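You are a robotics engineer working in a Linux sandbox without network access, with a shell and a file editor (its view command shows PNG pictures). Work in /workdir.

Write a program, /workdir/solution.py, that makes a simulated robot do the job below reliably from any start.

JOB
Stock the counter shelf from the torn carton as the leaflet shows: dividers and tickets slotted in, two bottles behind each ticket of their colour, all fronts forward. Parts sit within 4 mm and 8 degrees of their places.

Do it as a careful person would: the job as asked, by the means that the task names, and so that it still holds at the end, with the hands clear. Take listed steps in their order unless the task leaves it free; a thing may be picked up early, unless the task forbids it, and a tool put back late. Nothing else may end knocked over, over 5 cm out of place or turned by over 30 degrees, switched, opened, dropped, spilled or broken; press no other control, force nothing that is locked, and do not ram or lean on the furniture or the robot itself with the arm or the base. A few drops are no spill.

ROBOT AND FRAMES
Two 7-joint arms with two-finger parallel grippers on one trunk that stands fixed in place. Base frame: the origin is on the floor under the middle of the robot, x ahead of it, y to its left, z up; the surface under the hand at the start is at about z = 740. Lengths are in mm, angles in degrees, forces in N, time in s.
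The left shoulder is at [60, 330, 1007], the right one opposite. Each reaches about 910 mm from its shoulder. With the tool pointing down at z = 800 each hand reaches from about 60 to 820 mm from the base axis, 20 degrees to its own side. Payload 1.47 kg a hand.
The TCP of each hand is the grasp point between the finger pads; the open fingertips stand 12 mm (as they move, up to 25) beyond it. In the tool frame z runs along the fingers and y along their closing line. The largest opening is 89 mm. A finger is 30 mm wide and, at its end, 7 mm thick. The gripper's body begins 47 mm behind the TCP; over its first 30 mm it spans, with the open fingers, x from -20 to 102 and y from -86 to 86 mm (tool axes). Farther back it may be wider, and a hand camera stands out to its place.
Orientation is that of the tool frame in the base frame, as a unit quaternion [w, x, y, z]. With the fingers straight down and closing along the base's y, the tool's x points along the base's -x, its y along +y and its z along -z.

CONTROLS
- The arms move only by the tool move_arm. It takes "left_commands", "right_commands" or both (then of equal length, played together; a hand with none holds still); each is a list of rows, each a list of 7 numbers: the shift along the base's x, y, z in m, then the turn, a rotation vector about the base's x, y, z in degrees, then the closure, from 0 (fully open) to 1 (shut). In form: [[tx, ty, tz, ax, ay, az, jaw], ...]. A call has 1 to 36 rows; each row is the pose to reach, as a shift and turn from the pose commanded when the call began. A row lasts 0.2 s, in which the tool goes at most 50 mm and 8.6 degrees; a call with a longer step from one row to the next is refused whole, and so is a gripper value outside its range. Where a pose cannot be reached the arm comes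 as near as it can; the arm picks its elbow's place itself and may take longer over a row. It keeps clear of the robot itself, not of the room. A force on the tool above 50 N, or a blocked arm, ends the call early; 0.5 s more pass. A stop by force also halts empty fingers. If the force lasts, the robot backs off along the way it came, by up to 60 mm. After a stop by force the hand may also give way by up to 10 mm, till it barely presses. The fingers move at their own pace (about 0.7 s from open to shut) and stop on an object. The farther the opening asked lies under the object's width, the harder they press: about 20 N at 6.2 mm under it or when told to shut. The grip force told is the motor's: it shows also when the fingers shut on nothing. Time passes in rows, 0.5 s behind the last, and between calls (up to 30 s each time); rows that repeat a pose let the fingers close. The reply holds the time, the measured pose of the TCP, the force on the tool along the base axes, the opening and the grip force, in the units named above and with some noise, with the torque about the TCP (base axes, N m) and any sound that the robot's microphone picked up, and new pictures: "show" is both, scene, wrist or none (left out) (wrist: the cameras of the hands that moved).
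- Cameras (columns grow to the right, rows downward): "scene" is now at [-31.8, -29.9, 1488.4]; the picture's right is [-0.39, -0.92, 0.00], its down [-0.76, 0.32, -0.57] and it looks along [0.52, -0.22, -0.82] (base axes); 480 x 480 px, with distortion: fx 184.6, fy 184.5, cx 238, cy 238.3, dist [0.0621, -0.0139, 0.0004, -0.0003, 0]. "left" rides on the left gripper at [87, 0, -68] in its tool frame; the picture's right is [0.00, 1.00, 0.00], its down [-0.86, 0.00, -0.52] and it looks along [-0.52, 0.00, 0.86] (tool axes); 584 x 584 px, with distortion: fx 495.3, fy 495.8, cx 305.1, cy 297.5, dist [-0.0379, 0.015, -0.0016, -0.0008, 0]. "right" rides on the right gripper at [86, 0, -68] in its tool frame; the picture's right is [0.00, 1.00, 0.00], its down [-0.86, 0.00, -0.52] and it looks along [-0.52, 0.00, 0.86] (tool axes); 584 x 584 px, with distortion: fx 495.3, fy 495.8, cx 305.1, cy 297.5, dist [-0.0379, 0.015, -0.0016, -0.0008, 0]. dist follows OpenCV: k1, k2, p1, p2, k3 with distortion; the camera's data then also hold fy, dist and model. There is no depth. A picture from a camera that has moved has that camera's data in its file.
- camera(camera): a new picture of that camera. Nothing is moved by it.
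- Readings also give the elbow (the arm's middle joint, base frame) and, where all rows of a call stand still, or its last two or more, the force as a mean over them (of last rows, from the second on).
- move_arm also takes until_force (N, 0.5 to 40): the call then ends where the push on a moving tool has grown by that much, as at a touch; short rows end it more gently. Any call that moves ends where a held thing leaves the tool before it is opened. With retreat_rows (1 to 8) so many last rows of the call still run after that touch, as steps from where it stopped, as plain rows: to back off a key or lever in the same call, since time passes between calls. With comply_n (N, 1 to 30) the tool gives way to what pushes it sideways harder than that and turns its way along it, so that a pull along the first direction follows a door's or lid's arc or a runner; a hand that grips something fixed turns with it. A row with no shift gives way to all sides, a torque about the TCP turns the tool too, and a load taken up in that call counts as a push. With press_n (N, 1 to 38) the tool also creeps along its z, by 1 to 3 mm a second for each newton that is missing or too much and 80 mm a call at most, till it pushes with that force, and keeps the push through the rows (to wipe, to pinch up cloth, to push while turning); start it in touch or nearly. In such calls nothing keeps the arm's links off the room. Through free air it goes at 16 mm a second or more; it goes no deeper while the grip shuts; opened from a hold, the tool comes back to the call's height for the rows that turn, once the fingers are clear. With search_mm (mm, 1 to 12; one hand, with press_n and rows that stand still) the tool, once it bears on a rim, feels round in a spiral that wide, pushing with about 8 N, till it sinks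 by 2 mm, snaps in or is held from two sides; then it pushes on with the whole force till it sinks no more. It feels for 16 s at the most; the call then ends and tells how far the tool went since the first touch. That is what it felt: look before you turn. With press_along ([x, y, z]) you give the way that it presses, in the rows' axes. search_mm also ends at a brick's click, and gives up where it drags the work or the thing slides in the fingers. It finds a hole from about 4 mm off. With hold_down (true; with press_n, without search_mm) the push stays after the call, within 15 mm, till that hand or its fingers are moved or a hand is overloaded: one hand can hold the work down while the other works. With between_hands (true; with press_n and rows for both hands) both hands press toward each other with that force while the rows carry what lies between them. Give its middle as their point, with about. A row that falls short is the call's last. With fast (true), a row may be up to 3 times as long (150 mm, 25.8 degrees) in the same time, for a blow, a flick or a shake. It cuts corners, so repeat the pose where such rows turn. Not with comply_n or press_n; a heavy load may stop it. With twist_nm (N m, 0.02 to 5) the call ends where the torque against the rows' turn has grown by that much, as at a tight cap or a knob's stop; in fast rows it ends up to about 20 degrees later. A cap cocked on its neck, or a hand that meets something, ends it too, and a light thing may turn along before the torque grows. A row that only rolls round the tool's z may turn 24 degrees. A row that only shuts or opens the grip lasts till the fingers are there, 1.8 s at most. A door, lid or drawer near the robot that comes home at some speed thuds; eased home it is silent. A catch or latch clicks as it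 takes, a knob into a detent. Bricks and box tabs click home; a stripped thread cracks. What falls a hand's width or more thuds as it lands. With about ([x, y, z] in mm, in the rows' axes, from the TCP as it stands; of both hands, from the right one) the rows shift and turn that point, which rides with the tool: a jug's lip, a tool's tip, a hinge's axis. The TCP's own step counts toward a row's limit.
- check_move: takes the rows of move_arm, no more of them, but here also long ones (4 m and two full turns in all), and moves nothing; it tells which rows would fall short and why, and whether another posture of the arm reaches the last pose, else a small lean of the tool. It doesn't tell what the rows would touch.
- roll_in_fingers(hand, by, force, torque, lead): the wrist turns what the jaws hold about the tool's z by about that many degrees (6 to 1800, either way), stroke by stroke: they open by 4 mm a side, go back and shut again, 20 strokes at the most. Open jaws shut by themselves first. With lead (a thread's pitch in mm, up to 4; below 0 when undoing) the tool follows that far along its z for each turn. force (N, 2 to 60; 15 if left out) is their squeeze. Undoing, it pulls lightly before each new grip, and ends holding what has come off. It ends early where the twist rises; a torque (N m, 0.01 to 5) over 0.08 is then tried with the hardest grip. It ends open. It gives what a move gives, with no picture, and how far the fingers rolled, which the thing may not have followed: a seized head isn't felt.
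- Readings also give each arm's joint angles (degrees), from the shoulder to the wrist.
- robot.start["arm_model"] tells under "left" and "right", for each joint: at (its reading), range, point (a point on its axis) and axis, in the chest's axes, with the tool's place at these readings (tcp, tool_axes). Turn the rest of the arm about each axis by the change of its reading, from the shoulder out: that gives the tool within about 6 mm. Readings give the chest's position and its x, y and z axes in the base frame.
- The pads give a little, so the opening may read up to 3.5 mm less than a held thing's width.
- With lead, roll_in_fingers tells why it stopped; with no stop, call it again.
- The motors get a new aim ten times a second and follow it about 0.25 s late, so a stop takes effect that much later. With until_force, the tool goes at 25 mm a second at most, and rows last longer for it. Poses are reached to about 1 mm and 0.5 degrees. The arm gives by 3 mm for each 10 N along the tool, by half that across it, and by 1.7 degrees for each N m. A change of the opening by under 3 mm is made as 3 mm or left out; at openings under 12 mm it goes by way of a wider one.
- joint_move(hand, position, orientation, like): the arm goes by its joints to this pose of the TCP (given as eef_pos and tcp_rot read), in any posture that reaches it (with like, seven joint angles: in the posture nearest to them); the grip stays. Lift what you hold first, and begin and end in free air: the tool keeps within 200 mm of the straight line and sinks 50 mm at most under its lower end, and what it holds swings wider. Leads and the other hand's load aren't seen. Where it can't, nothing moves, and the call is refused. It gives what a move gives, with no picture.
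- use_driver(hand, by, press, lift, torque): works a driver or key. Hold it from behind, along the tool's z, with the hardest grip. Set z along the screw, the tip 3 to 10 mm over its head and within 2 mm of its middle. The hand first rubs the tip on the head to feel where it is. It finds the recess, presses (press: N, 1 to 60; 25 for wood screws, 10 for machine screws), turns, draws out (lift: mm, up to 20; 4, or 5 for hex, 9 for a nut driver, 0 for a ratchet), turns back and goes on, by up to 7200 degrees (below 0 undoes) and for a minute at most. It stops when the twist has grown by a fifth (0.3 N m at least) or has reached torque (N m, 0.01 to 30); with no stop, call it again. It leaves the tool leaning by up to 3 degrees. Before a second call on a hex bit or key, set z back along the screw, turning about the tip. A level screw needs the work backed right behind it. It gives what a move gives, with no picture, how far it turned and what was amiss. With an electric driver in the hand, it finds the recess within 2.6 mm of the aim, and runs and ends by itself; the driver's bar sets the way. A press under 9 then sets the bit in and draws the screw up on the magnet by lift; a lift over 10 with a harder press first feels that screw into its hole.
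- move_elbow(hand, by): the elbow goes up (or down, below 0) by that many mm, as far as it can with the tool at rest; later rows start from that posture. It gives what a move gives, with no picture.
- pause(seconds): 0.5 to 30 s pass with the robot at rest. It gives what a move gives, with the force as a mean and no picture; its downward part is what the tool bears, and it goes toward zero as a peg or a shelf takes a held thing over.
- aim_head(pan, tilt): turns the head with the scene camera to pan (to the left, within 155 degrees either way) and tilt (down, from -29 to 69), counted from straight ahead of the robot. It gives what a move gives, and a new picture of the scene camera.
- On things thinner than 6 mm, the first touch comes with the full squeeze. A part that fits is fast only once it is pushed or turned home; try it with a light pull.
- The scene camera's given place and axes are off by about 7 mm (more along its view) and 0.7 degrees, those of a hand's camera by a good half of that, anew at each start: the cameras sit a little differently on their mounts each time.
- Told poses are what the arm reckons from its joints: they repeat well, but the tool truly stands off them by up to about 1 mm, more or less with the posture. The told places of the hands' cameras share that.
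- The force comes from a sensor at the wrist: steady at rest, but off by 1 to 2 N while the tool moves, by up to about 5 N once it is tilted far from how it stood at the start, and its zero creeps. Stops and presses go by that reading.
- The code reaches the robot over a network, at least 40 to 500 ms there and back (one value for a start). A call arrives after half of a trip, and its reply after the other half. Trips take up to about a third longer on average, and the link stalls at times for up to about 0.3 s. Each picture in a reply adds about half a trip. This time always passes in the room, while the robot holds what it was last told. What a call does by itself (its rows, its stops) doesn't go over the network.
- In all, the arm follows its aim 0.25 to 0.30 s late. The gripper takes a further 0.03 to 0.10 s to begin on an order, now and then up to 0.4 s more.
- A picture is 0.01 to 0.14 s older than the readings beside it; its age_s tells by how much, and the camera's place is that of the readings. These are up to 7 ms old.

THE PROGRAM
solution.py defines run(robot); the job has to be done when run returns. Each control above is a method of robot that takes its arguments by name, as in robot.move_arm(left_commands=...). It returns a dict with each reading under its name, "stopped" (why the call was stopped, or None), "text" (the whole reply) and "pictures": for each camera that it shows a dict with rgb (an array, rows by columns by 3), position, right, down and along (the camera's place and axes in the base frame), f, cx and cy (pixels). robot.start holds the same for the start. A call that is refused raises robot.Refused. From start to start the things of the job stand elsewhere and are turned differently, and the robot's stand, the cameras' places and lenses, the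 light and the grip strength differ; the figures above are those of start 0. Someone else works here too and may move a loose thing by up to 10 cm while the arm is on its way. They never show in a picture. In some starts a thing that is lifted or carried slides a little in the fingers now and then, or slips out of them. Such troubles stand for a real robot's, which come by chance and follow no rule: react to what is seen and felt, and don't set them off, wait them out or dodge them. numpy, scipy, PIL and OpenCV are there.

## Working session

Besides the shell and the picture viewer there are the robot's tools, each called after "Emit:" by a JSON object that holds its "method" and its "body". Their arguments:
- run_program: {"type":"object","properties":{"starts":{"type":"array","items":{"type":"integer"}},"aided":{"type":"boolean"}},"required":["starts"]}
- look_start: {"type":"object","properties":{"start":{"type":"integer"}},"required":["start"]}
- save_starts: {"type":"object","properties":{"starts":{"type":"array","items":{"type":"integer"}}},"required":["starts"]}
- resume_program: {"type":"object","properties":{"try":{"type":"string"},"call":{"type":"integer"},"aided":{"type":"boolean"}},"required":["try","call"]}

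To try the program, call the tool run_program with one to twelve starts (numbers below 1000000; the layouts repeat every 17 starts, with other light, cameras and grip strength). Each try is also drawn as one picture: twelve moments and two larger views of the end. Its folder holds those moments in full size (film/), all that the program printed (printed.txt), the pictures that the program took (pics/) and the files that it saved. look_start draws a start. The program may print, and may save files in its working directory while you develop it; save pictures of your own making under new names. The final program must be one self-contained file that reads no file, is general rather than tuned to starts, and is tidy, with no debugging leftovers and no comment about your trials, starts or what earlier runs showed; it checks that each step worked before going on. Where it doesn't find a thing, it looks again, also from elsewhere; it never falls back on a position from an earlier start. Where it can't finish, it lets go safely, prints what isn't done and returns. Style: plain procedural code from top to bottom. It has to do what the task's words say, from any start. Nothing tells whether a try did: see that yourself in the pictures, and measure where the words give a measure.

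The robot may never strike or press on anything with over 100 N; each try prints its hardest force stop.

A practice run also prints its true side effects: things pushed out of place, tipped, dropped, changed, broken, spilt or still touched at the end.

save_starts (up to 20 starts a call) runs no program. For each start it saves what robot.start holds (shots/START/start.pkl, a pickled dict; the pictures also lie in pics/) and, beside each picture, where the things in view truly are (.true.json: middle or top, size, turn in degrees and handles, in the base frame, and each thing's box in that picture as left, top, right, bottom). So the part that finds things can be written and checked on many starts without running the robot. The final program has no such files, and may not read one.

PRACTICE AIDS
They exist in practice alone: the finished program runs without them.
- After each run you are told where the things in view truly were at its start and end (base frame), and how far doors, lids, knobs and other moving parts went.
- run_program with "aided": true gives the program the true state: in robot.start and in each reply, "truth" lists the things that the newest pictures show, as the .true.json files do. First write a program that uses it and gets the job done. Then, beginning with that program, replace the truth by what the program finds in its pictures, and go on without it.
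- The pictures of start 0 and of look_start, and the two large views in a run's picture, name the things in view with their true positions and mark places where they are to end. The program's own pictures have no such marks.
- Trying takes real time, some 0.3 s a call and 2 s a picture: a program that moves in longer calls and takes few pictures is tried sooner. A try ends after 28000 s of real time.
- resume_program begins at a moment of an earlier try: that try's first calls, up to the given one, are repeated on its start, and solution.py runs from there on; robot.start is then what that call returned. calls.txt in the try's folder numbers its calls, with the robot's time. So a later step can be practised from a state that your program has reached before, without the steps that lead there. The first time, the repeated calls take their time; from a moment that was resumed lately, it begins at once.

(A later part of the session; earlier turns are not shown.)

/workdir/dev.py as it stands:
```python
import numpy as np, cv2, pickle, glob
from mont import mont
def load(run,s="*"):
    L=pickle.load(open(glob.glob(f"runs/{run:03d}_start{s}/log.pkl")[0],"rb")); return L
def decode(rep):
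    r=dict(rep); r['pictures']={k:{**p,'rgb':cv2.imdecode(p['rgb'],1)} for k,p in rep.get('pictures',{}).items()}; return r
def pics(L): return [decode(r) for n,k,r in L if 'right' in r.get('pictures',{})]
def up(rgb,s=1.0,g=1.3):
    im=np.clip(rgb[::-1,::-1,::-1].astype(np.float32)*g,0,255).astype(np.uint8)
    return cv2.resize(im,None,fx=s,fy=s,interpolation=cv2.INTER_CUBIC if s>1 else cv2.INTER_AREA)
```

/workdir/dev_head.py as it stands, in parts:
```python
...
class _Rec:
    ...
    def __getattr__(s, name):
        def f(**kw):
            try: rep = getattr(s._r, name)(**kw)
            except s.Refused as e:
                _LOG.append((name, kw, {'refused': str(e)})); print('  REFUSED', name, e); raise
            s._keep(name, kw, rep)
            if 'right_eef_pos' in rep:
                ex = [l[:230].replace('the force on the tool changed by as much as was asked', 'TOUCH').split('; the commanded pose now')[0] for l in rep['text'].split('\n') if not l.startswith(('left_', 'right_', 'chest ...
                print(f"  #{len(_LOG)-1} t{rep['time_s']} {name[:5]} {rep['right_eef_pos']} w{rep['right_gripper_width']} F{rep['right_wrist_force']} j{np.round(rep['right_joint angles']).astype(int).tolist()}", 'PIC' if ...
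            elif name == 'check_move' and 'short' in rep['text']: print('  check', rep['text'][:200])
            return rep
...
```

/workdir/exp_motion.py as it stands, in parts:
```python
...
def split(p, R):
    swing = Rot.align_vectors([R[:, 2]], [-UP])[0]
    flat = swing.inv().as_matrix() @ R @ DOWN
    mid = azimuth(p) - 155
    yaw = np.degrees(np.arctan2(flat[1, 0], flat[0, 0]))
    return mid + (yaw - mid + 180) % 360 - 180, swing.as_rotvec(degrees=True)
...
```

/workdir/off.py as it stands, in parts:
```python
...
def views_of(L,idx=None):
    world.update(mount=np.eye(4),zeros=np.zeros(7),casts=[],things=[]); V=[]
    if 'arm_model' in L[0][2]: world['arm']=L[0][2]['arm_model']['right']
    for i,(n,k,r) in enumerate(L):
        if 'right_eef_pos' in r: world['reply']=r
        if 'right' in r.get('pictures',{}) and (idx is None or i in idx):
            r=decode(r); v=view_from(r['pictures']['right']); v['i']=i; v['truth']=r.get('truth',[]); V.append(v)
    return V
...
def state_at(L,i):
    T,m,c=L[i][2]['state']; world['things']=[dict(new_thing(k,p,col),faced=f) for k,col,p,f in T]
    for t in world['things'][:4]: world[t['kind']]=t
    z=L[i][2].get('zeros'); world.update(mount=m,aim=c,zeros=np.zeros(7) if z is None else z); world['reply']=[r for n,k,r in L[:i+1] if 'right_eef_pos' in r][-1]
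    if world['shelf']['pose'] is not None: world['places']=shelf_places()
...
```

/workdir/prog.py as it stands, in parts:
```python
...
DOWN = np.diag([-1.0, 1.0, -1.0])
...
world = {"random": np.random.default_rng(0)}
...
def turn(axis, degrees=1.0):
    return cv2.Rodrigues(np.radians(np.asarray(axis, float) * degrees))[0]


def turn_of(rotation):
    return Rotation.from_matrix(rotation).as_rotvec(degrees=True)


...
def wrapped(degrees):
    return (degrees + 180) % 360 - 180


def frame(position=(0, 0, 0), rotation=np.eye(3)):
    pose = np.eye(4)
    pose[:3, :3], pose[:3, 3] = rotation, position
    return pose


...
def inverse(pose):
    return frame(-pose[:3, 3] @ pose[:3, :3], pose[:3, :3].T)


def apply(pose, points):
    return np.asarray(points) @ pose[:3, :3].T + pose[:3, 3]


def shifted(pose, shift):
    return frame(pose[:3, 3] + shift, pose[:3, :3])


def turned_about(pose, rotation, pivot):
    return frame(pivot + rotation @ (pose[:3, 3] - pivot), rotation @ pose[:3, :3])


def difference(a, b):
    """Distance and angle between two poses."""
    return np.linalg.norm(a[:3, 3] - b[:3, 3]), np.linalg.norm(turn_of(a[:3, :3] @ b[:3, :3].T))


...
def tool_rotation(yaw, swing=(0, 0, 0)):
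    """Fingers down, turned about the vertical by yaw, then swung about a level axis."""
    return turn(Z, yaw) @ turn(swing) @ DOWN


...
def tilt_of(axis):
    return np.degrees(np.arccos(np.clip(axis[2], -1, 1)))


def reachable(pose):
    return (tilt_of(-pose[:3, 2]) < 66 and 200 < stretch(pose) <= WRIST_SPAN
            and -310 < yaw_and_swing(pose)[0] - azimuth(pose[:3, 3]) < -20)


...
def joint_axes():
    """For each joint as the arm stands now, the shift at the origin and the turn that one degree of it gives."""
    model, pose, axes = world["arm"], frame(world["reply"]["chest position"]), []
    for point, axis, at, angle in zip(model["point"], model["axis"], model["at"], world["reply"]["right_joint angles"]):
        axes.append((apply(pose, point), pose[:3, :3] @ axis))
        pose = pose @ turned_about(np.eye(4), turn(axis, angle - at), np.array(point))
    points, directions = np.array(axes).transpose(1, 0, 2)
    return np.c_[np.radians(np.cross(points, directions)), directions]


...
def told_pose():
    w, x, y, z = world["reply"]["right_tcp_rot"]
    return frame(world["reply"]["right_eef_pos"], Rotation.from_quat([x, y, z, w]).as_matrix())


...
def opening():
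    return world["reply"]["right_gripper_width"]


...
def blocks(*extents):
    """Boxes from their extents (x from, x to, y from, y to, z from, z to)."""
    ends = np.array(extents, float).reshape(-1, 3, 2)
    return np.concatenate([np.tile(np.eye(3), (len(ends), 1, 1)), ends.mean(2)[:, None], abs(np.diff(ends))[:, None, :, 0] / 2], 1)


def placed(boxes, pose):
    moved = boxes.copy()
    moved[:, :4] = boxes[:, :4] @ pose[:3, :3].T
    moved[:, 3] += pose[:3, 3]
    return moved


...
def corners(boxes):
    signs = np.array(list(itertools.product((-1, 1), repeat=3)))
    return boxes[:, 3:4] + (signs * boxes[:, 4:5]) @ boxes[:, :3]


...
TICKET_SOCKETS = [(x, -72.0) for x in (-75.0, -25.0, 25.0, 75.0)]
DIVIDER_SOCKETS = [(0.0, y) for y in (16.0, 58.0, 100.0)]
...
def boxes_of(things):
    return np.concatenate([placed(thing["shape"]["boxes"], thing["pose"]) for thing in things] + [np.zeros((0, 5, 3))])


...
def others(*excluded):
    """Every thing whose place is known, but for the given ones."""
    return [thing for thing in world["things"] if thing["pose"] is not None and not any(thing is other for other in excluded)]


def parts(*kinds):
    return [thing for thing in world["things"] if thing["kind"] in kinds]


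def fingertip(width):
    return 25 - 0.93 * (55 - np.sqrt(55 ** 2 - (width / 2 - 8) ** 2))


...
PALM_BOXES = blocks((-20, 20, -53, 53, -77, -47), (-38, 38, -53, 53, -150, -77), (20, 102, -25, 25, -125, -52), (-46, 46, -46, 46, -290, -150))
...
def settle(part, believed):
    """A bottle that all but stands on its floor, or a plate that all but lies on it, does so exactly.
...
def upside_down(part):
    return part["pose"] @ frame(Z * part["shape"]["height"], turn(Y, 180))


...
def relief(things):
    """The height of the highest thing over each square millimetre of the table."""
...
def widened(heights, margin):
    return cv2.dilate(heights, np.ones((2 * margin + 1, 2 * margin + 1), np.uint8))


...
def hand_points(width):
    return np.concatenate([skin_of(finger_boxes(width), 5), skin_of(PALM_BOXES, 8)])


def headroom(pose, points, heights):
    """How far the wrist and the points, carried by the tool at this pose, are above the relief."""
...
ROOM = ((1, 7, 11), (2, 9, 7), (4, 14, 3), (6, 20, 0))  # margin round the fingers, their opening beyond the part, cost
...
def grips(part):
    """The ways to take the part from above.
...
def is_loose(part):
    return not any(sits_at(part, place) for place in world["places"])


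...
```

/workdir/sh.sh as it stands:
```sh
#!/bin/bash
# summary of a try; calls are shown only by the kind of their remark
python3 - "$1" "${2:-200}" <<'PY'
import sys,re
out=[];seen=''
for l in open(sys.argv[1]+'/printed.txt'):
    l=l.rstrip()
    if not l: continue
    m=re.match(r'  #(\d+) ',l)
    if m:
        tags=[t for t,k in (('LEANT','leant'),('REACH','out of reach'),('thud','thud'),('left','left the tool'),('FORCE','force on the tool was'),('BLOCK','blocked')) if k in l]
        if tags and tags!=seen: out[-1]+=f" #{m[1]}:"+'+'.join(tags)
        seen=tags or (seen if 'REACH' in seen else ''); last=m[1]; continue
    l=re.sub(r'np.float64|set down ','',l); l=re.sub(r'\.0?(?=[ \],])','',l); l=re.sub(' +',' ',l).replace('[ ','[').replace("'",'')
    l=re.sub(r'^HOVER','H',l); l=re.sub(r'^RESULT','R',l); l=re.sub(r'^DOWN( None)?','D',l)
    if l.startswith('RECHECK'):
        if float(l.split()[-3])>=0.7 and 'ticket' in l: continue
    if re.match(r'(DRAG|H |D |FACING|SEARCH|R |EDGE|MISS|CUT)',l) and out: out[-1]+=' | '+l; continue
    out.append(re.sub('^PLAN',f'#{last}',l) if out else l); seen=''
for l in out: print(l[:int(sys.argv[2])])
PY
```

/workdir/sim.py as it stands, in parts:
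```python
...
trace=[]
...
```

```bash
cd /workdir && cat > t60.py <<'E'
from off import *
import sys
L=load(29,129); views_of(L,[4]); state_at(L,int(sys.argv[1]))
part=[p for p in parts('ticket') if p['colour']=='pink'][0]
print(apply(inverse(world['rack']['pose']),corners(boxes_of([part]))[0]).round(1), part['faced'])
heights=relief(others(part)); maps=[widened(heights,m) for m,_,_ in ROOM]
G=grips(part); R=[]
for c in G:
    pose=part['pose']@c['entry']; opened=round(c['gap']+7)
    h=[headroom(pose@frame(-Z*b),hand_points(j),maps[0]) for b,j in ((0,opened),(0,round(c['width'])),(40,opened),(80,opened))]
    R.append((min(h),c['edgewise'],c['width'],c['grip'][:3,3].round(1),round(tilt_of(-pose[:3,2])),reachable(pose),np.round(h,1),c['grip'][:3,2].round(2)))
R.sort(key=lambda r:-r[0])
for r in R[:30]: print(r)
E
python3 t60.py 264
```

```text
[[ -37.7  -58.9   31.4]
 [  -0.6  -44.    18. ]
 [ -39.1  -58.9   27.6]
 [  -2.   -44.    14.2]
 [ -20.5 -107.5   25.2]
 [  16.7  -92.7   11.8]
 [ -21.8 -107.5   21.4]
 [  15.3  -92.7    8. ]] True
(np.float64(4.909730553285726), True, np.float64(51.60000000000001), array([  0. , -25.3,  12.9]), 54, np.False_, array([ 6.1,  4.9, 21.7, 50.1]), array([ 0.  ,  0.82, -0.57]))
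(np.float64(4.424362175076567), True, np.float64(51.60000000000001), array([  0. , -25.3,  12.1]), 49, np.False_, array([ 5.7,  4.4, 24.4, 59. ]), array([ 0.  ,  0.87, -0.5 ]))
(np.float64(3.9535647808475005), True, np.float64(51.60000000000001), array([  0. , -25.1,  11.3]), 44, np.False_, array([ 5.3,  4. , 26.6, 65.9]), array([ 0.  ,  0.91, -0.42]))
(np.float64(3.50073878208957), True, np.float64(51.60000000000001), array([  0. , -24.7,  10.5]), 39, np.False_, array([ 4.9,  3.5, 28.5, 66.9]), array([ 0.  ,  0.94, -0.34]))
(np.float64(3.50073878208957), True, np.float64(51.60000000000001), array([  0. , -24.7,  10.5]), 39, np.False_, array([ 4.9,  3.5, 28.5, 66.9]), array([ 0.  ,  0.94, -0.34]))
(np.float64(3.0695741341877465), True, np.float64(51.60000000000001), array([  0. , -24.1,   9.7]), 34, np.False_, array([ 4.5,  3.1, 30.1, 68.7]), array([ 0.  ,  0.97, -0.26]))
(np.float64(3.0695741341877465), True, np.float64(51.60000000000001), array([  0. , -24.1,   9.7]), 34, np.False_, array([ 4.5,  3.1, 30.1, 68.7]), array([ 0.  ,  0.97, -0.26]))
(np.float64(3.0065807664735757), True, np.float64(51.60000000000001), array([  0. , -25. ,  13.6]), 59, np.False_, array([ 6.5,  5.4, 19.3,  3. ]), array([ 0.  ,  0.77, -0.64]))
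(np.float64(2.83691200598264), True, np.float64(51.60000000000001), array([  0. , -25.1,  25.3]), 44, np.False_, array([ 3.9,  2.8, 22.5, 55.7]), array([ 0.  ,  0.91, -0.42]))
(np.float64(2.792673805597701), True, np.float64(51.60000000000001), array([  0. , -25.1,  11.3]), 44, np.False_, array([ 2.8,  2.8, 26.6, 65.9]), array([ 0.  ,  0.91, -0.42]))
(np.float64(2.6826929429197435), True, np.float64(51.60000000000001), array([  0. , -25.3,  19.9]), 54, np.False_, array([ 3.8,  2.7, 19.5, 47.3]), array([ 0.  ,  0.82, -0.57]))
(np.float64(2.588813372771142), True, np.float64(51.60000000000001), array([  0. , -25.1,  25.3]), 44, np.False_, array([ 2.6,  2.6, 22.5, 55.7]), array([ 0.  ,  0.91, -0.42]))
(np.float64(2.359633918677787), True, np.float64(51.60000000000001), array([  0. , -24.7,  24.5]), 39, np.False_, array([ 3.7,  2.4, 24. , 61.7]), array([ 0.  ,  0.94, -0.34]))
(np.float64(2.359633918677787), True, np.float64(51.60000000000001), array([  0. , -24.7,  24.5]), 39, np.False_, array([ 3.7,  2.4, 24. , 61.7]), array([ 0.  ,  0.94, -0.34]))
(np.float64(2.197385599866834), True, np.float64(51.60000000000001), array([  0. , -25.3,  19.1]), 49, np.False_, array([ 3.4,  2.2, 21.8, 53.7]), array([ 0.  ,  0.87, -0.5 ]))
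(np.float64(2.137595277373862), True, np.float64(51.60000000000001), array([  0. , -22. ,  13.6]), 59, np.False_, array([ 3.6,  2.6, 16.4,  2.1]), array([ 0.  ,  0.77, -0.64]))
(np.float64(2.0880861344775212), True, np.float64(51.60000000000001), array([  0. , -22.3,  12.9]), 54, np.False_, array([ 3.2,  2.1, 18.9, 50.1]), array([ 0.  ,  0.82, -0.57]))
(np.float64(1.7265271704816314), True, np.float64(51.60000000000001), array([  0. , -25.1,  18.3]), 44, np.False_, array([ 3. ,  1.7, 23.9, 59.1]), array([ 0.  ,  0.91, -0.42]))
(np.float64(1.7265271704816314), True, np.float64(51.60000000000001), array([  0. , -25.1,  18.3]), 44, np.False_, array([ 2.3,  1.7, 23.9, 59.1]), array([ 0.  ,  0.91, -0.42]))
(np.float64(1.6027177562683619), True, np.float64(51.60000000000001), array([  0. , -22.3,  12.1]), 49, np.False_, array([ 2.8,  1.6, 21.6, 56.2]), array([ 0.  ,  0.87, -0.5 ]))
(np.float64(1.4306886760916768), True, 42.2, array([-24.4, -26. ,  21. ]), 37, np.False_, array([ 1.4,  4.2, 35.7, 61.5]), array([0.64, 0.77, 0.  ]))
(np.float64(1.4306886760916768), True, 42.2, array([-24.4, -26. ,  21. ]), 37, np.False_, array([ 1.4,  4.2, 35.7, 61.5]), array([0.64, 0.77, 0.  ]))
(np.float64(1.273823242036201), True, np.float64(51.60000000000001), array([  0. , -24.7,  17.5]), 39, np.False_, array([ 2.7,  1.3, 25.8, 67.6]), array([ 0.  ,  0.94, -0.34]))
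(np.float64(1.273823242036201), True, np.float64(51.60000000000001), array([  0. , -24.7,  17.5]), 39, np.False_, array([ 2.7,  1.3, 25.8, 67.6]), array([ 0.  ,  0.94, -0.34]))
(np.float64(1.1319203620392955), True, np.float64(51.60000000000001), array([  0. , -22.1,  11.3]), 44, np.False_, array([ 2.4,  1.1, 23.7, 63.1]), array([ 0.  ,  0.91, -0.42]))
(np.float64(1.0476519069410415), True, np.float64(51.60000000000001), array([  0. , -24.1,  23.7]), 34, np.False_, array([ 1. ,  2. , 25.3, 70. ]), array([ 0.  ,  0.97, -0.26]))
(np.float64(1.0476519069410415), True, np.float64(51.60000000000001), array([  0. , -24.1,  23.7]), 34, np.False_, array([ 1. ,  2. , 25.3, 70. ]), array([ 0.  ,  0.97, -0.26]))
(np.float64(0.8722303368466555), True, np.float64(51.60000000000001), array([  0. , -25.3,  26.9]), 54, np.False_, array([ 2. ,  0.9, 21.4, 35.3]), array([ 0.  ,  0.82, -0.57]))
(np.float64(0.8527070134293808), True, np.float64(51.60000000000001), array([  0. , -23.3,  15.8]), 29, np.False_, array([ 1.9,  0.9, 29.3, 70.9]), array([ 0.  ,  0.98, -0.17]))
(np.float64(0.8527070134293808), True, np.float64(51.60000000000001), array([  0. , -23.3,  15.8]), 29, np.False_, array([ 1.9,  0.9, 29.3, 70.9]), array([ 0.  ,  0.98, -0.17]))
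```

```bash
cd /workdir && python3 -c "import mujoco; print(mujoco.__version__)"; cat >> t60.py <<'E'
print()
for r in sorted([r for r in R if r[1] and r[2]>50 and r[5] and r[0]>-3],key=lambda r:-r[0])[:30]: print(r[3:])
E
python3 t60.py 264 | tail -31
```

```text
3.10.0
(np.float64(3.9535647808475005), True, np.float64(51.60000000000001), array([  0. , -25.1,  11.3]), 44, np.False_, array([ 5.3,  4. , 26.6, 65.9]), array([ 0.  ,  0.91, -0.42]))
(np.float64(3.50073878208957), True, np.float64(51.60000000000001), array([  0. , -24.7,  10.5]), 39, np.False_, array([ 4.9,  3.5, 28.5, 66.9]), array([ 0.  ,  0.94, -0.34]))
(np.float64(3.50073878208957), True, np.float64(51.60000000000001), array([  0. , -24.7,  10.5]), 39, np.False_, array([ 4.9,  3.5, 28.5, 66.9]), array([ 0.  ,  0.94, -0.34]))
(np.float64(3.0695741341877465), True, np.float64(51.60000000000001), array([  0. , -24.1,   9.7]), 34, np.False_, array([ 4.5,  3.1, 30.1, 68.7]), array([ 0.  ,  0.97, -0.26]))
(np.float64(3.0695741341877465), True, np.float64(51.60000000000001), array([  0. , -24.1,   9.7]), 34, np.False_, array([ 4.5,  3.1, 30.1, 68.7]), array([ 0.  ,  0.97, -0.26]))
(np.float64(3.0065807664735757), True, np.float64(51.60000000000001), array([  0. , -25. ,  13.6]), 59, np.False_, array([ 6.5,  5.4, 19.3,  3. ]), array([ 0.  ,  0.77, -0.64]))
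(np.float64(2.83691200598264), True, np.float64(51.60000000000001), array([  0. , -25.1,  25.3]), 44, np.False_, array([ 3.9,  2.8, 22.5, 55.7]), array([ 0.  ,  0.91, -0.42]))
(np.float64(2.792673805597701), True, np.float64(51.60000000000001), array([  0. , -25.1,  11.3]), 44, np.False_, array([ 2.8,  2.8, 26.6, 65.9]), array([ 0.  ,  0.91, -0.42]))
(np.float64(2.6826929429197435), True, np.float64(51.60000000000001), array([  0. , -25.3,  19.9]), 54, np.False_, array([ 3.8,  2.7, 19.5, 47.3]), array([ 0.  ,  0.82, -0.57]))
(np.float64(2.588813372771142), True, np.float64(51.60000000000001), array([  0. , -25.1,  25.3]), 44, np.False_, array([ 2.6,  2.6, 22.5, 55.7]), array([ 0.  ,  0.91, -0.42]))
(np.float64(2.359633918677787), True, np.float64(51.60000000000001), array([  0. , -24.7,  24.5]), 39, np.False_, array([ 3.7,  2.4, 24. , 61.7]), array([ 0.  ,  0.94, -0.34]))
(np.float64(2.359633918677787), True, np.float64(51.60000000000001), array([  0. , -24.7,  24.5]), 39, np.False_, array([ 3.7,  2.4, 24. , 61.7]), array([ 0.  ,  0.94, -0.34]))
(np.float64(2.197385599866834), True, np.float64(51.60000000000001), array([  0. , -25.3,  19.1]), 49, np.False_, array([ 3.4,  2.2, 21.8, 53.7]), array([ 0.  ,  0.87, -0.5 ]))
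(np.float64(2.137595277373862), True, np.float64(51.60000000000001), array([  0. , -22. ,  13.6]), 59, np.False_, array([ 3.6,  2.6, 16.4,  2.1]), array([ 0.  ,  0.77, -0.64]))
(np.float64(2.0880861344775212), True, np.float64(51.60000000000001), array([  0. , -22.3,  12.9]), 54, np.False_, array([ 3.2,  2.1, 18.9, 50.1]), array([ 0.  ,  0.82, -0.57]))
(np.float64(1.7265271704816314), True, np.float64(51.60000000000001), array([  0. , -25.1,  18.3]), 44, np.False_, array([ 3. ,  1.7, 23.9, 59.1]), array([ 0.  ,  0.91, -0.42]))
(np.float64(1.7265271704816314), True, np.float64(51.60000000000001), array([  0. , -25.1,  18.3]), 44, np.False_, array([ 2.3,  1.7, 23.9, 59.1]), array([ 0.  ,  0.91, -0.42]))
(np.float64(1.6027177562683619), True, np.float64(51.60000000000001), array([  0. , -22.3,  12.1]), 49, np.False_, array([ 2.8,  1.6, 21.6, 56.2]), array([ 0.  ,  0.87, -0.5 ]))
(np.float64(1.4306886760916768), True, 42.2, array([-24.4, -26. ,  21. ]), 37, np.False_, array([ 1.4,  4.2, 35.7, 61.5]), array([0.64, 0.77, 0.  ]))
(np.float64(1.4306886760916768), True, 42.2, array([-24.4, -26. ,  21. ]), 37, np.False_, array([ 1.4,  4.2, 35.7, 61.5]), array([0.64, 0.77, 0.  ]))
(np.float64(1.273823242036201), True, np.float64(51.60000000000001), array([  0. , -24.7,  17.5]), 39, np.False_, array([ 2.7,  1.3, 25.8, 67.6]), array([ 0.  ,  0.94, -0.34]))
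(np.float64(1.273823242036201), True, np.float64(51.60000000000001), array([  0. , -24.7,  17.5]), 39, np.False_, array([ 2.7,  1.3, 25.8, 67.6]), array([ 0.  ,  0.94, -0.34]))
(np.float64(1.1319203620392955), True, np.float64(51.60000000000001), array([  0. , -22.1,  11.3]), 44, np.False_, array([ 2.4,  1.1, 23.7, 63.1]), array([ 0.  ,  0.91, -0.42]))
(np.float64(1.0476519069410415), True, np.float64(51.60000000000001), array([  0. , -24.1,  23.7]), 34, np.False_, array([ 1. ,  2. , 25.3, 70. ]), array([ 0.  ,  0.97, -0.26]))
(np.float64(1.0476519069410415), True, np.float64(51.60000000000001), array([  0. , -24.1,  23.7]), 34, np.False_, array([ 1. ,  2. , 25.3, 70. ]), array([ 0.  ,  0.97, -0.26]))
(np.float64(0.8722303368466555), True, np.float64(51.60000000000001), array([  0. , -25.3,  26.9]), 54, np.False_, array([ 2. ,  0.9, 21.4, 35.3]), array([ 0.  ,  0.82, -0.57]))
(np.float64(0.8527070134293808), True, np.float64(51.60000000000001), array([  0. , -23.3,  15.8]), 29, np.False_, array([ 1.9,  0.9, 29.3, 70.9]), array([ 0.  ,  0.98, -0.17]))
(np.float64(0.8527070134293808), True, np.float64(51.60000000000001), array([  0. , -23.3,  15.8]), 29, np.False_, array([ 1.9,  0.9, 29.3, 70.9]), array([ 0.  ,  0.98, -0.17]))

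(array([  0. , -21.2,  21. ]), 20, np.True_, array([ 1.5,  0.3, 28.8, 69.9]), array([ 0.,  1., -0.]))
(array([  0. , -18.2,  21. ]), 20, np.True_, array([-0.8, -2.4, 26. , 66. ]), array([ 0.,  1., -0.]))
```

```bash
cd /workdir && cat >> t60.py <<'E'
print()
for r in sorted([r for r in R if r[1] and r[2]>50 and r[4]<16],key=lambda r:-r[0])[:30]: print(r[3:])
print(part['pose'].round(2))
E
python3 t60.py 264 | tail -35
```

```text
(array([  0. , -25.1,   2.7]), 9, np.False_, array([-5.9, -7.2, 26.5, 66.6]), array([0.  , 0.91, 0.42]))
(array([  0. , -25.1,   2.7]), 9, np.True_, array([-5.9, -7.2, 26.5, 66.6]), array([0.  , 0.91, 0.42]))
(array([  0. , -24.7,   3.5]), 7, np.False_, array([-6.1, -7.2, 34.2, 66.9]), array([0.  , 0.94, 0.34]))
(array([  0. , -24.7,   3.5]), 7, np.True_, array([-6.1, -7.2, 34.2, 66.9]), array([0.  , 0.94, 0.34]))
(array([  0. , -24.1,  32.3]), 8, np.False_, array([-7.2, -8. , 23.7, 62.8]), array([0.  , 0.97, 0.26]))
(array([  0. , -24.1,  32.3]), 8, np.True_, array([-7.2, -8. , 23.7, 62.8]), array([0.  , 0.97, 0.26]))
(array([  0. , -25.3,   1.9]), 13, np.False_, array([-6.8, -8.1, 25.1, 65.2]), array([0.  , 0.87, 0.5 ]))
(array([  0. , -25.3,   1.9]), 13, np.True_, array([-6.8, -8.1, 25.1, 65.2]), array([0.  , 0.87, 0.5 ]))
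(array([  0. , -24.1,   4.3]), 8, np.False_, array([-7.8, -8.4, 31.8, 66.7]), array([0.  , 0.97, 0.26]))
(array([  0. , -24.1,   4.3]), 8, np.True_, array([-7.8, -8.4, 31.8, 66.7]), array([0.  , 0.97, 0.26]))
(array([  0. , -24.7,  10.5]), 7, np.False_, array([-8.5, -9.6, 31.7, 64.6]), array([0.  , 0.94, 0.34]))
(array([  0. , -24.7,  10.5]), 7, np.True_, array([-8.5, -9.6, 31.7, 64.6]), array([0.  , 0.94, 0.34]))
(array([  0. , -22.4,  27.1]), 15, np.False_, array([-9. , -9.8, 28.6, 62.4]), array([0.  , 1.  , 0.09]))
(array([  0. , -22.4,  27.1]), 15, np.True_, array([-9. , -9.8, 28.6, 62.4]), array([0.  , 1.  , 0.09]))
(array([  0. , -23.3,  33.2]), 11, np.False_, array([ -9.2, -10. ,  23.3,  62. ]), array([0.  , 0.98, 0.17]))
(array([  0. , -23.3,  33.2]), 11, np.True_, array([ -9.2, -10. ,  23.3,  62. ]), array([0.  , 0.98, 0.17]))
(array([  0. , -25.1,   9.7]), 9, np.False_, array([ -8.6, -10. ,  31.9,  63.8]), array([0.  , 0.91, 0.42]))
(array([  0. , -25.1,   9.7]), 9, np.True_, array([ -8.6, -10. ,  31.9,  63.8]), array([0.  , 0.91, 0.42]))
(array([  0. , -22.1,   2.7]), 9, np.False_, array([ -8.8, -10. ,  23.7,  63.7]), array([0.  , 0.91, 0.42]))
(array([  0. , -22.1,   2.7]), 9, np.True_, array([ -8.8, -10. ,  23.7,  63.7]), array([0.  , 0.91, 0.42]))
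(array([  0. , -23.3,   5.2]), 11, np.False_, array([-10. ,  -9.7,  29.2,  68.5]), array([0.  , 0.98, 0.17]))
(array([  0. , -23.3,   5.2]), 11, np.True_, array([-10. ,  -9.7,  29.2,  68.5]), array([0.  , 0.98, 0.17]))
(array([  0. , -21.7,   3.5]), 7, np.False_, array([ -9. , -10.1,  31.3,  64.1]), array([0.  , 0.94, 0.34]))
(array([  0. , -21.7,   3.5]), 7, np.True_, array([ -9. , -10.1,  31.3,  64.1]), array([0.  , 0.94, 0.34]))
(array([  0. , -24.1,  11.3]), 8, np.False_, array([ -9.8, -10.1,  29.6,  69.8]), array([0.  , 0.97, 0.26]))
(array([  0. , -24.1,  11.3]), 8, np.True_, array([ -9.8, -10.1,  29.6,  69.8]), array([0.  , 0.97, 0.26]))
(array([  0. , -25.3,   8.9]), 13, np.False_, array([ -9.6, -10.4,  22.9,  62.4]), array([0.  , 0.87, 0.5 ]))
(array([  0. , -25.3,   8.9]), 13, np.True_, array([ -9.6, -10.4,  22.9,  62.4]), array([0.  , 0.87, 0.5 ]))
(array([  0. , -21.1,  32.3]), 8, np.False_, array([-10. , -10.8,  20.9,  60. ]), array([0.  , 0.97, 0.26]))
(array([  0. , -21.1,  32.3]), 8, np.True_, array([-10. , -10.8,  20.9,  60. ]), array([0.  , 0.97, 0.26]))
[[ 3.3000e-01 -3.4000e-01  8.8000e-01  6.0435e+02]
 [-9.4000e-01 -0.0000e+00  3.5000e-01 -8.2730e+01]
 [-1.2000e-01 -9.4000e-01 -3.2000e-01  7.6574e+02]
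 [ 0.0000e+00  0.0000e+00  0.0000e+00  1.0000e+00]]
```

```bash
cd /workdir && cat drops2.py | head -40; python3 - <<'E'
import glob,re
for d in sorted(glob.glob('runs/02[0-69]_*')):
    try: lines=open(d+'/printed.txt').read().split('\n')
    except: continue
    plan=None;last=None
    for l in lines:
        if l.startswith('PLAN'): plan=l
        m=re.match(r'  #(\d+) t([\d.]+) move_ \[([^\]]*)\] w([\d.]+)',l)
        if m:
            p=[float(x) for x in m[3].split(',')]
            if 'left the tool' in l: print(d[5:],plan.split()[1:4] if plan else '', 'from',last,'at',p, re.search(r'row \d+',l)[0])
            last=p
E
```

```text
from off import *
import re
def episodes(run,s):
    txt=open(f'runs/{run:03d}_start{s}/printed.txt').read(); L=load(run,s); idx=[i for i,(n,k,r) in enumerate(L) if n=='camera']
    ends=[int(m[1]) for m in re.finditer(r'#(\d+) [^\n]*\n(?:(?!  #)[^\n]*\n)*?STOCK',txt)]
    out=[]
    for e in ends:
        c=[i for i in idx if i<=e+1]
        # the overview has 15 views at hand height 1150
        high=[k for k,i in enumerate(c) if abs(L[i][2]['pictures']['right']['position'][2]-1225)<45]
        k=max(k for k in high if all(k-j in high for j in range(13)))
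        out.append(c[k-18:k+1])
    return L,out
def prepare(L,idx):
    V=views_of(L,idx); state_at(L,idx[-1]); fit_carton(V)
    T=list({tuple(t['centre']):t for v in V for t in v['truth'] if 'shampoo' in t['name']}.values())
    for p in parts('bottle'):
        if p['pose'] is not None and min(np.linalg.norm(t['centre']-middle_of(p)) for t in T)>6: p['pose']=None
    miss=[t for t in T if not any(p['pose'] is not None and np.linalg.norm(t['centre']-middle_of(p))<6 for p in parts('bottle'))]
    return V,miss
if __name__=='__main__':
    import sys
    for a in sys.argv[1:]:
        run,s,*ns=map(int,a.split(':')); L,E=episodes(run,s)
        for n in ns:
            V,miss=prepare(L,E[n]); lost=[p for p in parts('bottle') if p['pose'] is None]; t=time.time(); find_bottles(V)
            print(run,s,n,'TRUE',[(t['centre'],t['tilt']) for t in miss],'FOUND',[(p['colour'],None if p['pose'] is None else (middle_of(p).round().tolist(),round(tilt_of(p['pose'][:3,2])),round(float(likeness(p,showing(p,V))),2))) for p in lost],round(time.time()-t),flush=True)
023_start100 ['bottle', 'blue', 'True'] from [420.0, -715.7, 847.4] at [340.6, -545.5, 1022.5] row 12
023_start101 ['bottle', 'yellow', 'True'] from [509.3, -828.2, 847.5] at [441.8, -379.1, 1022.1] row 24
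023_start101 ['bottle', 'black', 'True'] from [418.9, -817.4, 847.7] at [417.8, -817.3, 1016.7] row 5
023_start102 ['bottle', 'pink', 'False'] from [724.6, -692.0, 842.5] at [724.2, -691.7, 990.9] row 5
024_start107 ['bottle', 'black', 'True'] from [412.7, -519.0, 848.3] at [370.0, -348.6, 1023.3] row 12
024_start113 ['bottle', 'blue', 'True'] from [672.4, -480.6, 852.5] at [672.1, -480.5, 992.2] row 5
024_start116 ['ticket', 'blue', 'True'] from [510.8, -21.9, 794.0] at [382.5, -193.1, 906.6] row 15
024_start120 ['bottle', 'black', 'True'] from [339.3, -57.3, 847.4] at [339.1, -57.0, 1000.9] row 5
025_start117 ['ticket', 'yellow', 'True'] from [659.8, -21.2, 793.3] at [659.1, -20.3, 904.4] row 5
025_start117 ['bottle', 'black', 'True'] from [670.2, -494.1, 851.9] at [670.7, -494.2, 1007.9] row 5
025_start117 ['bottle', 'black', 'True'] from [665.8, -493.1, 851.5] at [665.9, -493.2, 981.5] row 4
026_start124 ['divider', 'None', 'True'] from [585.6, 66.7, 790.8] at [586.1, 66.2, 915.2] row 5
029_start124 ['bottle', 'black', 'True'] from [406.2, -447.3, 846.7] at [453.1, -348.2, 1047.3] row 13
029_start129 ['ticket', 'pink', 'True'] from [609.3, -72.2, 793.4] at [583.6, -67.0, 906.7] row 6
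```

```bash
cd /workdir && for d in runs/0[12]*; do if grep -q "^DRAG" $d/printed.txt; then echo $d; ./sh.sh $d 220 | grep DRAG | head -8; fi; done; ./sh.sh runs/025_start117 200 | head -20; ./sh.sh runs/024_start116 200 | head -14
```

```text
runs/022_start5
NOPLAN bottle blue [592 -657 761] 45 | DRAG [595 -655 802] 0 [19 52 0] | R [610 -610 761] | FACING -0.0
NOPLAN bottle blue [548 -745 766] 63 | DRAG [544 -744 817] 0 [-165 0 0] | R [391 -742 765]
runs/027_start13
NOPLAN divider None [564 -171 790] 195 | DRAG [564 -173 816] 0 [-197 -35 0] | R None
NOPLAN ticket blue [508 153 769] 606 | DRAG [508 153 815] 0 [-123 22 0] | R None
NOPLAN ticket blue [511 28 769] 779 | DRAG [511 28 815] 0 [-132 48 0] | R None
NOPLAN ticket blue [511 28 769] 838 | DRAG [511 28 815] 0 [-132 48 0] | R None
NOPLAN ticket blue [513 28 769] 994 | DRAG [513 28 815] 0 [-136 50 0] | R None
NOPLAN ticket blue [510 29 769] 1050 | DRAG [510 29 815] 0 [-132 48 0] | R None
NOPLAN ticket blue [510 29 769] 1154 | DRAG [510 29 815] 0 [-132 48 0] | R None
runs/027_start2
NOPLAN divider None [643 80 775] 212 | DRAG [637 75 802] 15 [-205 0 0] | R None
NOPLAN divider None [634 83 768] 276 | DRAG [628 78 794] 15 [-183 67 0] | R [468 143 746]
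NOPLAN divider None [634 139 748] 332 | DRAG [629 133 774] 15 [-32 38 0] | R None
NOPLAN divider None [616 166 741] 529 | DRAG [611 160 767] 15 [-160 0 0] | R [457 164 741]
NOPLAN ticket blue [581 -77 756] 835 | DRAG [580 -77 784] 0 [-0 -50 0] | R None
NOPLAN ticket blue [578 -91 758] 1077 | DRAG [577 -91 785] 0 [6 -34 0] | R None
NOPLAN ticket blue [580 -93 757] 1155 | DRAG [578 -93 785] 0 [5 -30 0] | R None
NOPLAN ticket blue [580 -95 757] 1213 | DRAG [579 -95 785] 0 [-0 -30 0] | R None
runs/027_start7
NOPLAN divider None [637 281 752] 266 | DRAG [625 267 774] 45 [-245 0 0] | R [399 289 742]
runs/029_start129
NOPLAN ticket pink [623 -75 759] 265 | DRAG [622 -75 788] 0 [9 -49 0] | R None
NOPLAN ticket pink [622 -84 759] 323 | DRAG [621 -84 788] 0 [7 -39 0] | R None
NOPLAN ticket pink [624 -91 759] 381 | DRAG [623 -91 787] 0 [6 -34 0] | R None
NOPLAN ticket pink [627 -98 758] 439 | DRAG [626 -98 786] 0 [4 -25 0] | R [628 -101 758]
NOPLAN ticket pink [628 -101 758] 450 | DRAG [626 -101 786] 0 [4 -25 0] | R [629 -105 757]
NOPLAN ticket pink [629 -105 757] 461 | DRAG [628 -105 785] 0 [-4 25 0] | R [625 -88 758]
NOPLAN ticket pink [625 -88 758] 472 | DRAG [624 -89 786] 0 [7 -39 0] | R None
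CAL 14 0.9 [0 -0.08 -0 0.03 -0.03 0.04 -0 ] [564.4 -249 739.5] [584.4 51 739.5]
#66 divider None True 0 [0 0 43] lean 0 0 24 24 [564 -179 770] | H 0.89 | D touch 0.1 | R True [0.5 0.2]
#87 divider None True 0 [0 0 43] lean 0 0 24 24 [564 -249 770] | H 0.9 | D touch 3.7 | SEARCH None 2.7 | R True [0.9 0.3]
#108 divider None True 0.3 [-1 0 43] lean 5 5 24 24 [564 -319 770] | H 0.91 | D touch -0.6 | R True [1.1 0.5]
#129 ticket pink True 0 [0 0 46] lean 0 0 24 24 [488 -144 760] | H 0.81 | D -0.0 | R True [1.6 2.6]
#149 ticket yellow True 0 [0 -0 46] lean 1 0 24 24 [488 -214 760] | H 0.87 #155:left | R lost
STOCK [(ticket, yellow, ([663, -21, 773], 16))]
#208 ticket yellow True 1.7 [0 -0 46] lean 16 0 24 24 [488 -214 760] | H 0.84 | D -0.3 | R True [0.7 0.8]
#228 ticket blue True 0 [0 0 46] lean 1 0 24 24 [488 -284 760] | H 0.81 | D -0.0 | R True [0.6 0.1]
#248 ticket black True 0.1 [0 -0 46] lean 3 0 24 24 [488 -354 760] | H 0.57 | D 0.5 | R True [0.8 0.1]
#268 bottle pink True 7.9 [2 0 99] lean 10 10 51 51 [587 -144 770] | H 0.78 | D touch 1.0 | R True [0.4 0 ]
#291 bottle yellow True 1 [0 0 108] lean 0 0 51 51 [587 -214 770] | H 0.67 | D touch 0.5 | R True [1.6 0 ]
#310 bottle blue True 0 [0 0 100] lean 0 0 51 51 [587 -284 770] | H 0.63 | D touch 0.5 | R True [0.8 0 ]
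#330 bottle black True 0 [0 0 100] lean 0 0 51 51 [587 -354 770] | H 0.64 | D touch 0.6 | R True [0.6 0 ] | FACING 0.26
#350 bottle pink False 33.5 [6 0 106] lean 30 30 62 62 [400 -600 740] | H 0.81 | D touch 0.8 | R True [477.2 84.1]
#364 bottle pink True 20.4 [0 0 115] lean 0 0 50 39 [531 -144 770] | H 0.78 | D touch -0.3 | R True [11.6 0 ]
#378 bottle pink True 29 [0 0 135] lean 0 0 47 34 [542 -144 770] | H 0.8 | R True [0.6 0 ]
#397 bottle yellow True 14.8 [0 0 108] lean 0 0 51 40 [531 -214 770] | H 0.6 | D touch 0.3 | R True [10.4 0 ]
#413 bottle yellow True 29 [0 0 150] lean 0 0 45 39 [542 -214 770] | H 0.77 | R True [0.8 0 ]
#432 bottle blue True 18.8 [0 0 108] lean 0 0 51 38 [531 -284 770] | H 0.7 | D touch -0.2 | R True [10.7 0 ]
PLAN divider None True 0 [0 0 43] lean 0 0 24 24 [566 -180 770] | H 0.89 | D touch -0.4 | R True [1 0.2]
#71 divider None True 0 [0 0 43] lean 0 0 24 24 [566 -250 770] | H 0.9 | D touch -0.0 | R True [0.5 0.1]
#93 divider None True 0.3 [-1 -0 43] lean 5 5 24 24 [566 -320 770] | H 0.92 | D touch 7.1 | SEARCH None 2.9 | R True [1.2 0.8]
#115 ticket pink True 0 [0 -0 46] lean 0 0 24 24 [490 -145 760] | H 0.87 | D touch 1.0 | R True [1.3 1 ]
#135 ticket yellow True 0 [0 -0 46] lean 0 0 24 24 [490 -215 760] | H 0.87 | D touch 1.7 | R True [1.9 7.3]
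#149 ticket yellow True 18.4 [0 -0 55] lean 7 0 24 24 [490 -215 760] | H 0.81 | R True [0.7 0.4]
#169 ticket blue True 0 [0 0 46] lean 0 0 24 24 [490 -285 760] | H 0.87 #175:left | R lost
```

```bash
cd /workdir && cat > bench.py <<'E'
"""my own small physics bench: one loose plate, static fixtures from the program's boxes, a sprung hand"""
from sim import *
import mujoco
import importlib
importlib.reload  # noqa
import prog as P
REAL={k:v for k,v in vars(importlib.import_module('prog')).items()}
def q_of(R): x,y,z,w=Rotation.from_matrix(R).as_quat(); return f'{w} {x} {y} {z}'
def f3(v): return ' '.join(f'{x/1000:.6f}' for x in v)
def geoms(boxes,extra=''):
    return ''.join(f'<geom type="box" pos="{f3(b[3])}" size="{f3(b[4])}" quat="{q_of(b[:3].T)}" {extra}/>' for b in boxes)
def rack_boxes():
    B=[(-100,100,-125,125,-20,8)]
    for S,hx,hy in ((TICKET_SOCKETS,7.6,32),(DIVIDER_SOCKETS,72.6,7.7)):
        for x,y in S:
            for wall,top in ((3.1,20),(5.0,15)):
                B+=[(x-hx,x-hx+wall,y-hy,y+hy,0,top),(x+hx-wall,x+hx,y-hy,y+hy,0,top),(x-hx,x+hx,y-hy,y-hy+wall,0,top),(x-hx,x+hx,y+hy-wall,y+hy,0,top)]
    return blocks(*B)
def plate_xml(name,t,free,mu):
    w,_,h=t['shape']['boxes'][0,4]; pose=t['pose']
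    g=f'<geom type="box" pos="0 0 {h/1000}" size="{w/1000} .002 {h/1000}" density="1100" friction="{mu}"/>'
    if t['kind']=='divider':
        g=f'<geom type="box" pos="0 0 .024" size=".0665 .002 .024" density="1100" friction="{mu}"/><geom type="box" pos="0 0 .053" size=".058 .002 .005" density="1100" friction="{mu}"/>'
    return f'<body name="{name}" pos="{f3(pose[:3,3])}" quat="{q_of(pose[:3,:3])}">{"<freejoint/>" if free else ""}{g}</body>'
class Bench:
    Refused=RuntimeError
    def __init__(s,part,mu=.5,fmu=1.0,bounce=1.0):
        s.part=part; T=world['shelf']['pose'][2,3]
        s.loose=[part]+[t for t in others(part) if t['kind'] in ('divider','ticket') and is_loose(t)]
        fixed=[t for t in others(*s.loose) if t['kind']!='rack']
        rack=world['rack']['pose']
        W=np.linspace(0,89,30); c=np.polyfit(W/2000,(np.array([fingertip(w) for w in W])-fingertip(0))/1000,4)[::-1]
        fing=''
        for n,side in (('a',-1),('b',1)):
            t=fingertip(0); B=blocks(*[(-hx,hx,side*i,side*o,t-b,t-f) for hx,i,o,b,f in ((14,0,7,11,0),(15,0,13.5,44,11),(10,2,21,53,44),(10,2,35,61,53),(10,2,43,100,61))])
            fing+=f'<body name="f{n}" gravcomp="1"><joint name="y{n}" type="slide" axis="0 {side} 0" damping="40" armature=".3"/><joint name="z{n}" type="slide" axis="0 0 1" armature=".3"/><inertial pos="0 0 0" mass=".05" diaginertia="1e-4 1e-4 1e-4"/>'+geoms(B,f'contype="2" conaffinity="1" friction="{fmu} .004" condim="4" priority="1" group="1"')+'</body>'
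        xml=f'''<mujoco><option timestep=".001" integrator="implicitfast" cone="elliptic" impratio="10" noslip_iterations="2"/>
<default><geom friction="{mu}" solref=".004 {bounce}" solimp=".95 .99 .0005"/></default><worldbody>
<geom type="plane" pos="0 0 {T/1000}" size="3 3 .1"/>{geoms(placed(rack_boxes(),rack))}{geoms(boxes_of(fixed))}
{''.join(plate_xml(f'p{i}',t,True,mu) for i,t in enumerate(s.loose))}
<body name="hand" gravcomp="1">{''.join(f'<joint name="h{i}" type="{"slide" if i<3 else "hinge"}" axis="{" ".join(str(int(j==i%3)) for j in range(3))}"/>' for i in range(6))}<inertial pos="0 0 0" mass="1" diaginertia=".005 .005 .005"/>
<body quat="{q_of(DOWN)}" gravcomp="1"><inertial pos="0 0 0" mass=".01" diaginertia="1e-5 1e-5 1e-5"/>{geoms(PALM_BOXES[:3],'contype="2" conaffinity="1" group="1"')}{fing}</body></body></worldbody>
<equality><joint joint1="ya" joint2="yb" solref=".003 1" solimp=".99 .999 .0001"/>{''.join(f'<joint joint1="z{n}" joint2="y{n}" polycoef="{" ".join(map(str,c))}" solref=".003 1" solimp=".99 .999 .0001"/>' for n in 'ab')}</equality>
<actuator>{''.join(f'<position joint="h{i}" kp="{k}" kv="{v}"/>' for i,(k,v) in enumerate([(6700,170),(6700,170),(3300,130)]+[(34,.9)]*3))}
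{''.join(f'<position joint="y{n}" kp="6500" forcerange="-20 20"/>' for n in 'ab')}</actuator></mujoco>'''
        s.m=mujoco.MjModel.from_xml_string(xml); s.d=mujoco.MjData(s.m); s.h=s.m.joint('h0').qposadr[0]; s.ya=s.m.joint('ya').qposadr[0]
        s.aim=frame((480,-330,1130),tool_rotation(-170)); s.c=0; s.set(s.aim); s.d.qpos[s.h:s.h+6]=s.d.ctrl[:6]; s.w=89.; s.d.ctrl[6:]=.0445
        for n in 'ab': s.d.joint('y'+n).qpos=.0445; s.d.joint('z'+n).qpos=(fingertip(89)-fingertip(0))/1000
        s.fg=np.flatnonzero(s.m.geom_priority==1); s.fmu=fmu; s.slip=None; s.hardest=0; s.holding=False; s.film=None
        mujoco.mj_step(s.m,s.d,300); world.update(robot=s,aim=s.aim,jaw=0.0); world['reply']=s.reply(None)
    def set(s,pose):
        e=Rotation.from_matrix(pose[:3,:3]@DOWN).as_euler('XYZ'); e[2]=s.c=s.c+np.radians(wrapped(np.degrees(e[2]-s.c))); s.d.ctrl[:6]=np.r_[pose[:3,3]/1000,e]
    def pose(s): q=s.d.qpos[s.h:s.h+6]; return frame(q[:3]*1000,Rotation.from_euler('XYZ',q[3:]).as_matrix()@DOWN)
    def force(s):
        return -s.d.actuator_force[:3].copy()
    def width(s): return max(0,s.d.qpos[s.ya]*2000)
    def truth(s,i=0): b=s.d.body(f'p{i}'); return frame(b.xpos*1000,b.xmat.reshape(3,3))
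    def reply(s,stop):
        p=s.pose(); x,y,z,w=Rotation.from_matrix(p[:3,:3]).as_quat()
        return dict(world['reply'],**{'right_eef_pos':p[:3,3],'right_tcp_rot':[w,x,y,z],'right_gripper_width':s.width(),'stopped':stop,'right_wrist_force':s.force(),'right_joint angles':[0,-10,0,105,0,80,0]})
    def tick(s,pose,want):
        s.set(pose); s.w=float(np.clip(want,s.w-2.5,s.w+2.5)); s.d.ctrl[6:]=(s.w-(6.2 if want<=0 and s.w<=0 else 0))/2000
        if s.w<=0 and s.width()<.3: s.d.ctrl[6:]=-.0005
        if s.slip and s.holding and s.slip(s): s.m.geom_friction[s.fg,:2]=1e-4; s.slip=None; s.slipping=True
        mujoco.mj_step(s.m,s.d,20)
        if s.film is not None: s.film.append((s.pose(),s.width(),s.truth()))
    def move_arm(s,right_commands,until_force=None,press_n=None,press_along=None,search_mm=None):
        start=last=world['aim']; stop=None; F0=s.force(); creep=np.zeros(3); rows=list(right_commands)
        if search_mm: rows=rows*40
        for k,r in enumerate(rows+rows[-1:]*2):
            goal=frame(start[:3,3]+1000*np.array(r[:3]),turn(r[3:6])@start[:3,:3]); want=89*(1-r[6]); sh=goal[:3,3]-last[:3,3]; tw=turn_of(goal[:3,:3]@last[:3,:3].T)
            if search_mm: a=k*.9; goal=shifted(goal,min(k*.25,search_mm)*np.array([np.cos(a),np.sin(a),0])*(k<len(rows) and start[2,3]-s.pose()[2,3]<3)); sh=goal[:3,3]-last[:3,3]
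            n=max(10,int(np.linalg.norm(sh)/.5)) if until_force else 10
            for t in np.arange(1,n+1)/n:
                now=frame(last[:3,3]+sh*t+creep,turn(tw,t)@last[:3,:3]); s.tick(now,want); F=s.force(); s.hardest=max(s.hardest,np.linalg.norm(F) if np.linalg.norm(sh)<9 else 0)
                if press_n: creep=creep+np.array(press_along)*.02*np.clip(2*(press_n+F@press_along),-16,16)
                if s.holding and s.width()<.5 and want<=0: stop='the held thing left the tool'
                if until_force and np.linalg.norm(F-F0)>until_force and np.linalg.norm(sh)>0 and (k>0 or t>.5): stop='touch'
                if np.linalg.norm(F)>50: stop='force'
                if stop: break
            if stop: break
            last=goal
        for _ in range(20): s.tick(now,want)
        s.holding=want<=0 and s.width()>.5
        if getattr(s,'slipping',0) and not s.holding: s.m.geom_friction[s.fg,0]=s.fmu; s.m.geom_friction[s.fg,1]=.004; s.slipping=False
        return s.reply(stop)
B=None
def seen(p):
    """pose as vision would give it"""
    i=[t is p for t in B.loose].index(True); r=world['random']; T=B.truth(i); mid=apply(T,Z*p['shape']['height']/2)
    return shifted(turned_about(T,turn(r.normal(0,.8,3)),mid),r.normal(0,.35,3))
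def b_inspect(p):
    p['views']=[1]
    if not any(t is p for t in B.loose): return True
    T=seen(p)
    if p['kind']=='ticket' and not p['faced'] and T[2,1]>.6: T=T if p['pose'] is None or (T[:3,2]@p['pose'][:3,2])>0 else upside_down(dict(p,pose=T))
    elif p['kind']=='ticket' and p['faced'] and p['pose'] is not None and difference(T,p['pose'])[1]>60 and T[2,1]>.6: p['faced']=False
    else: p['faced']=True
    p['pose']=T; settle(p,T); return True
def b_stock(spot):
    for p in B.loose: b_inspect(p); p['views']=[]
    world['mishap']=None; trace.append('S')
E
grep -n "P.inspect" sim.py
```

```text
27:P.inspect,P.transfer,P.drag=fake_inspect,fake_transfer,fake_drag
```

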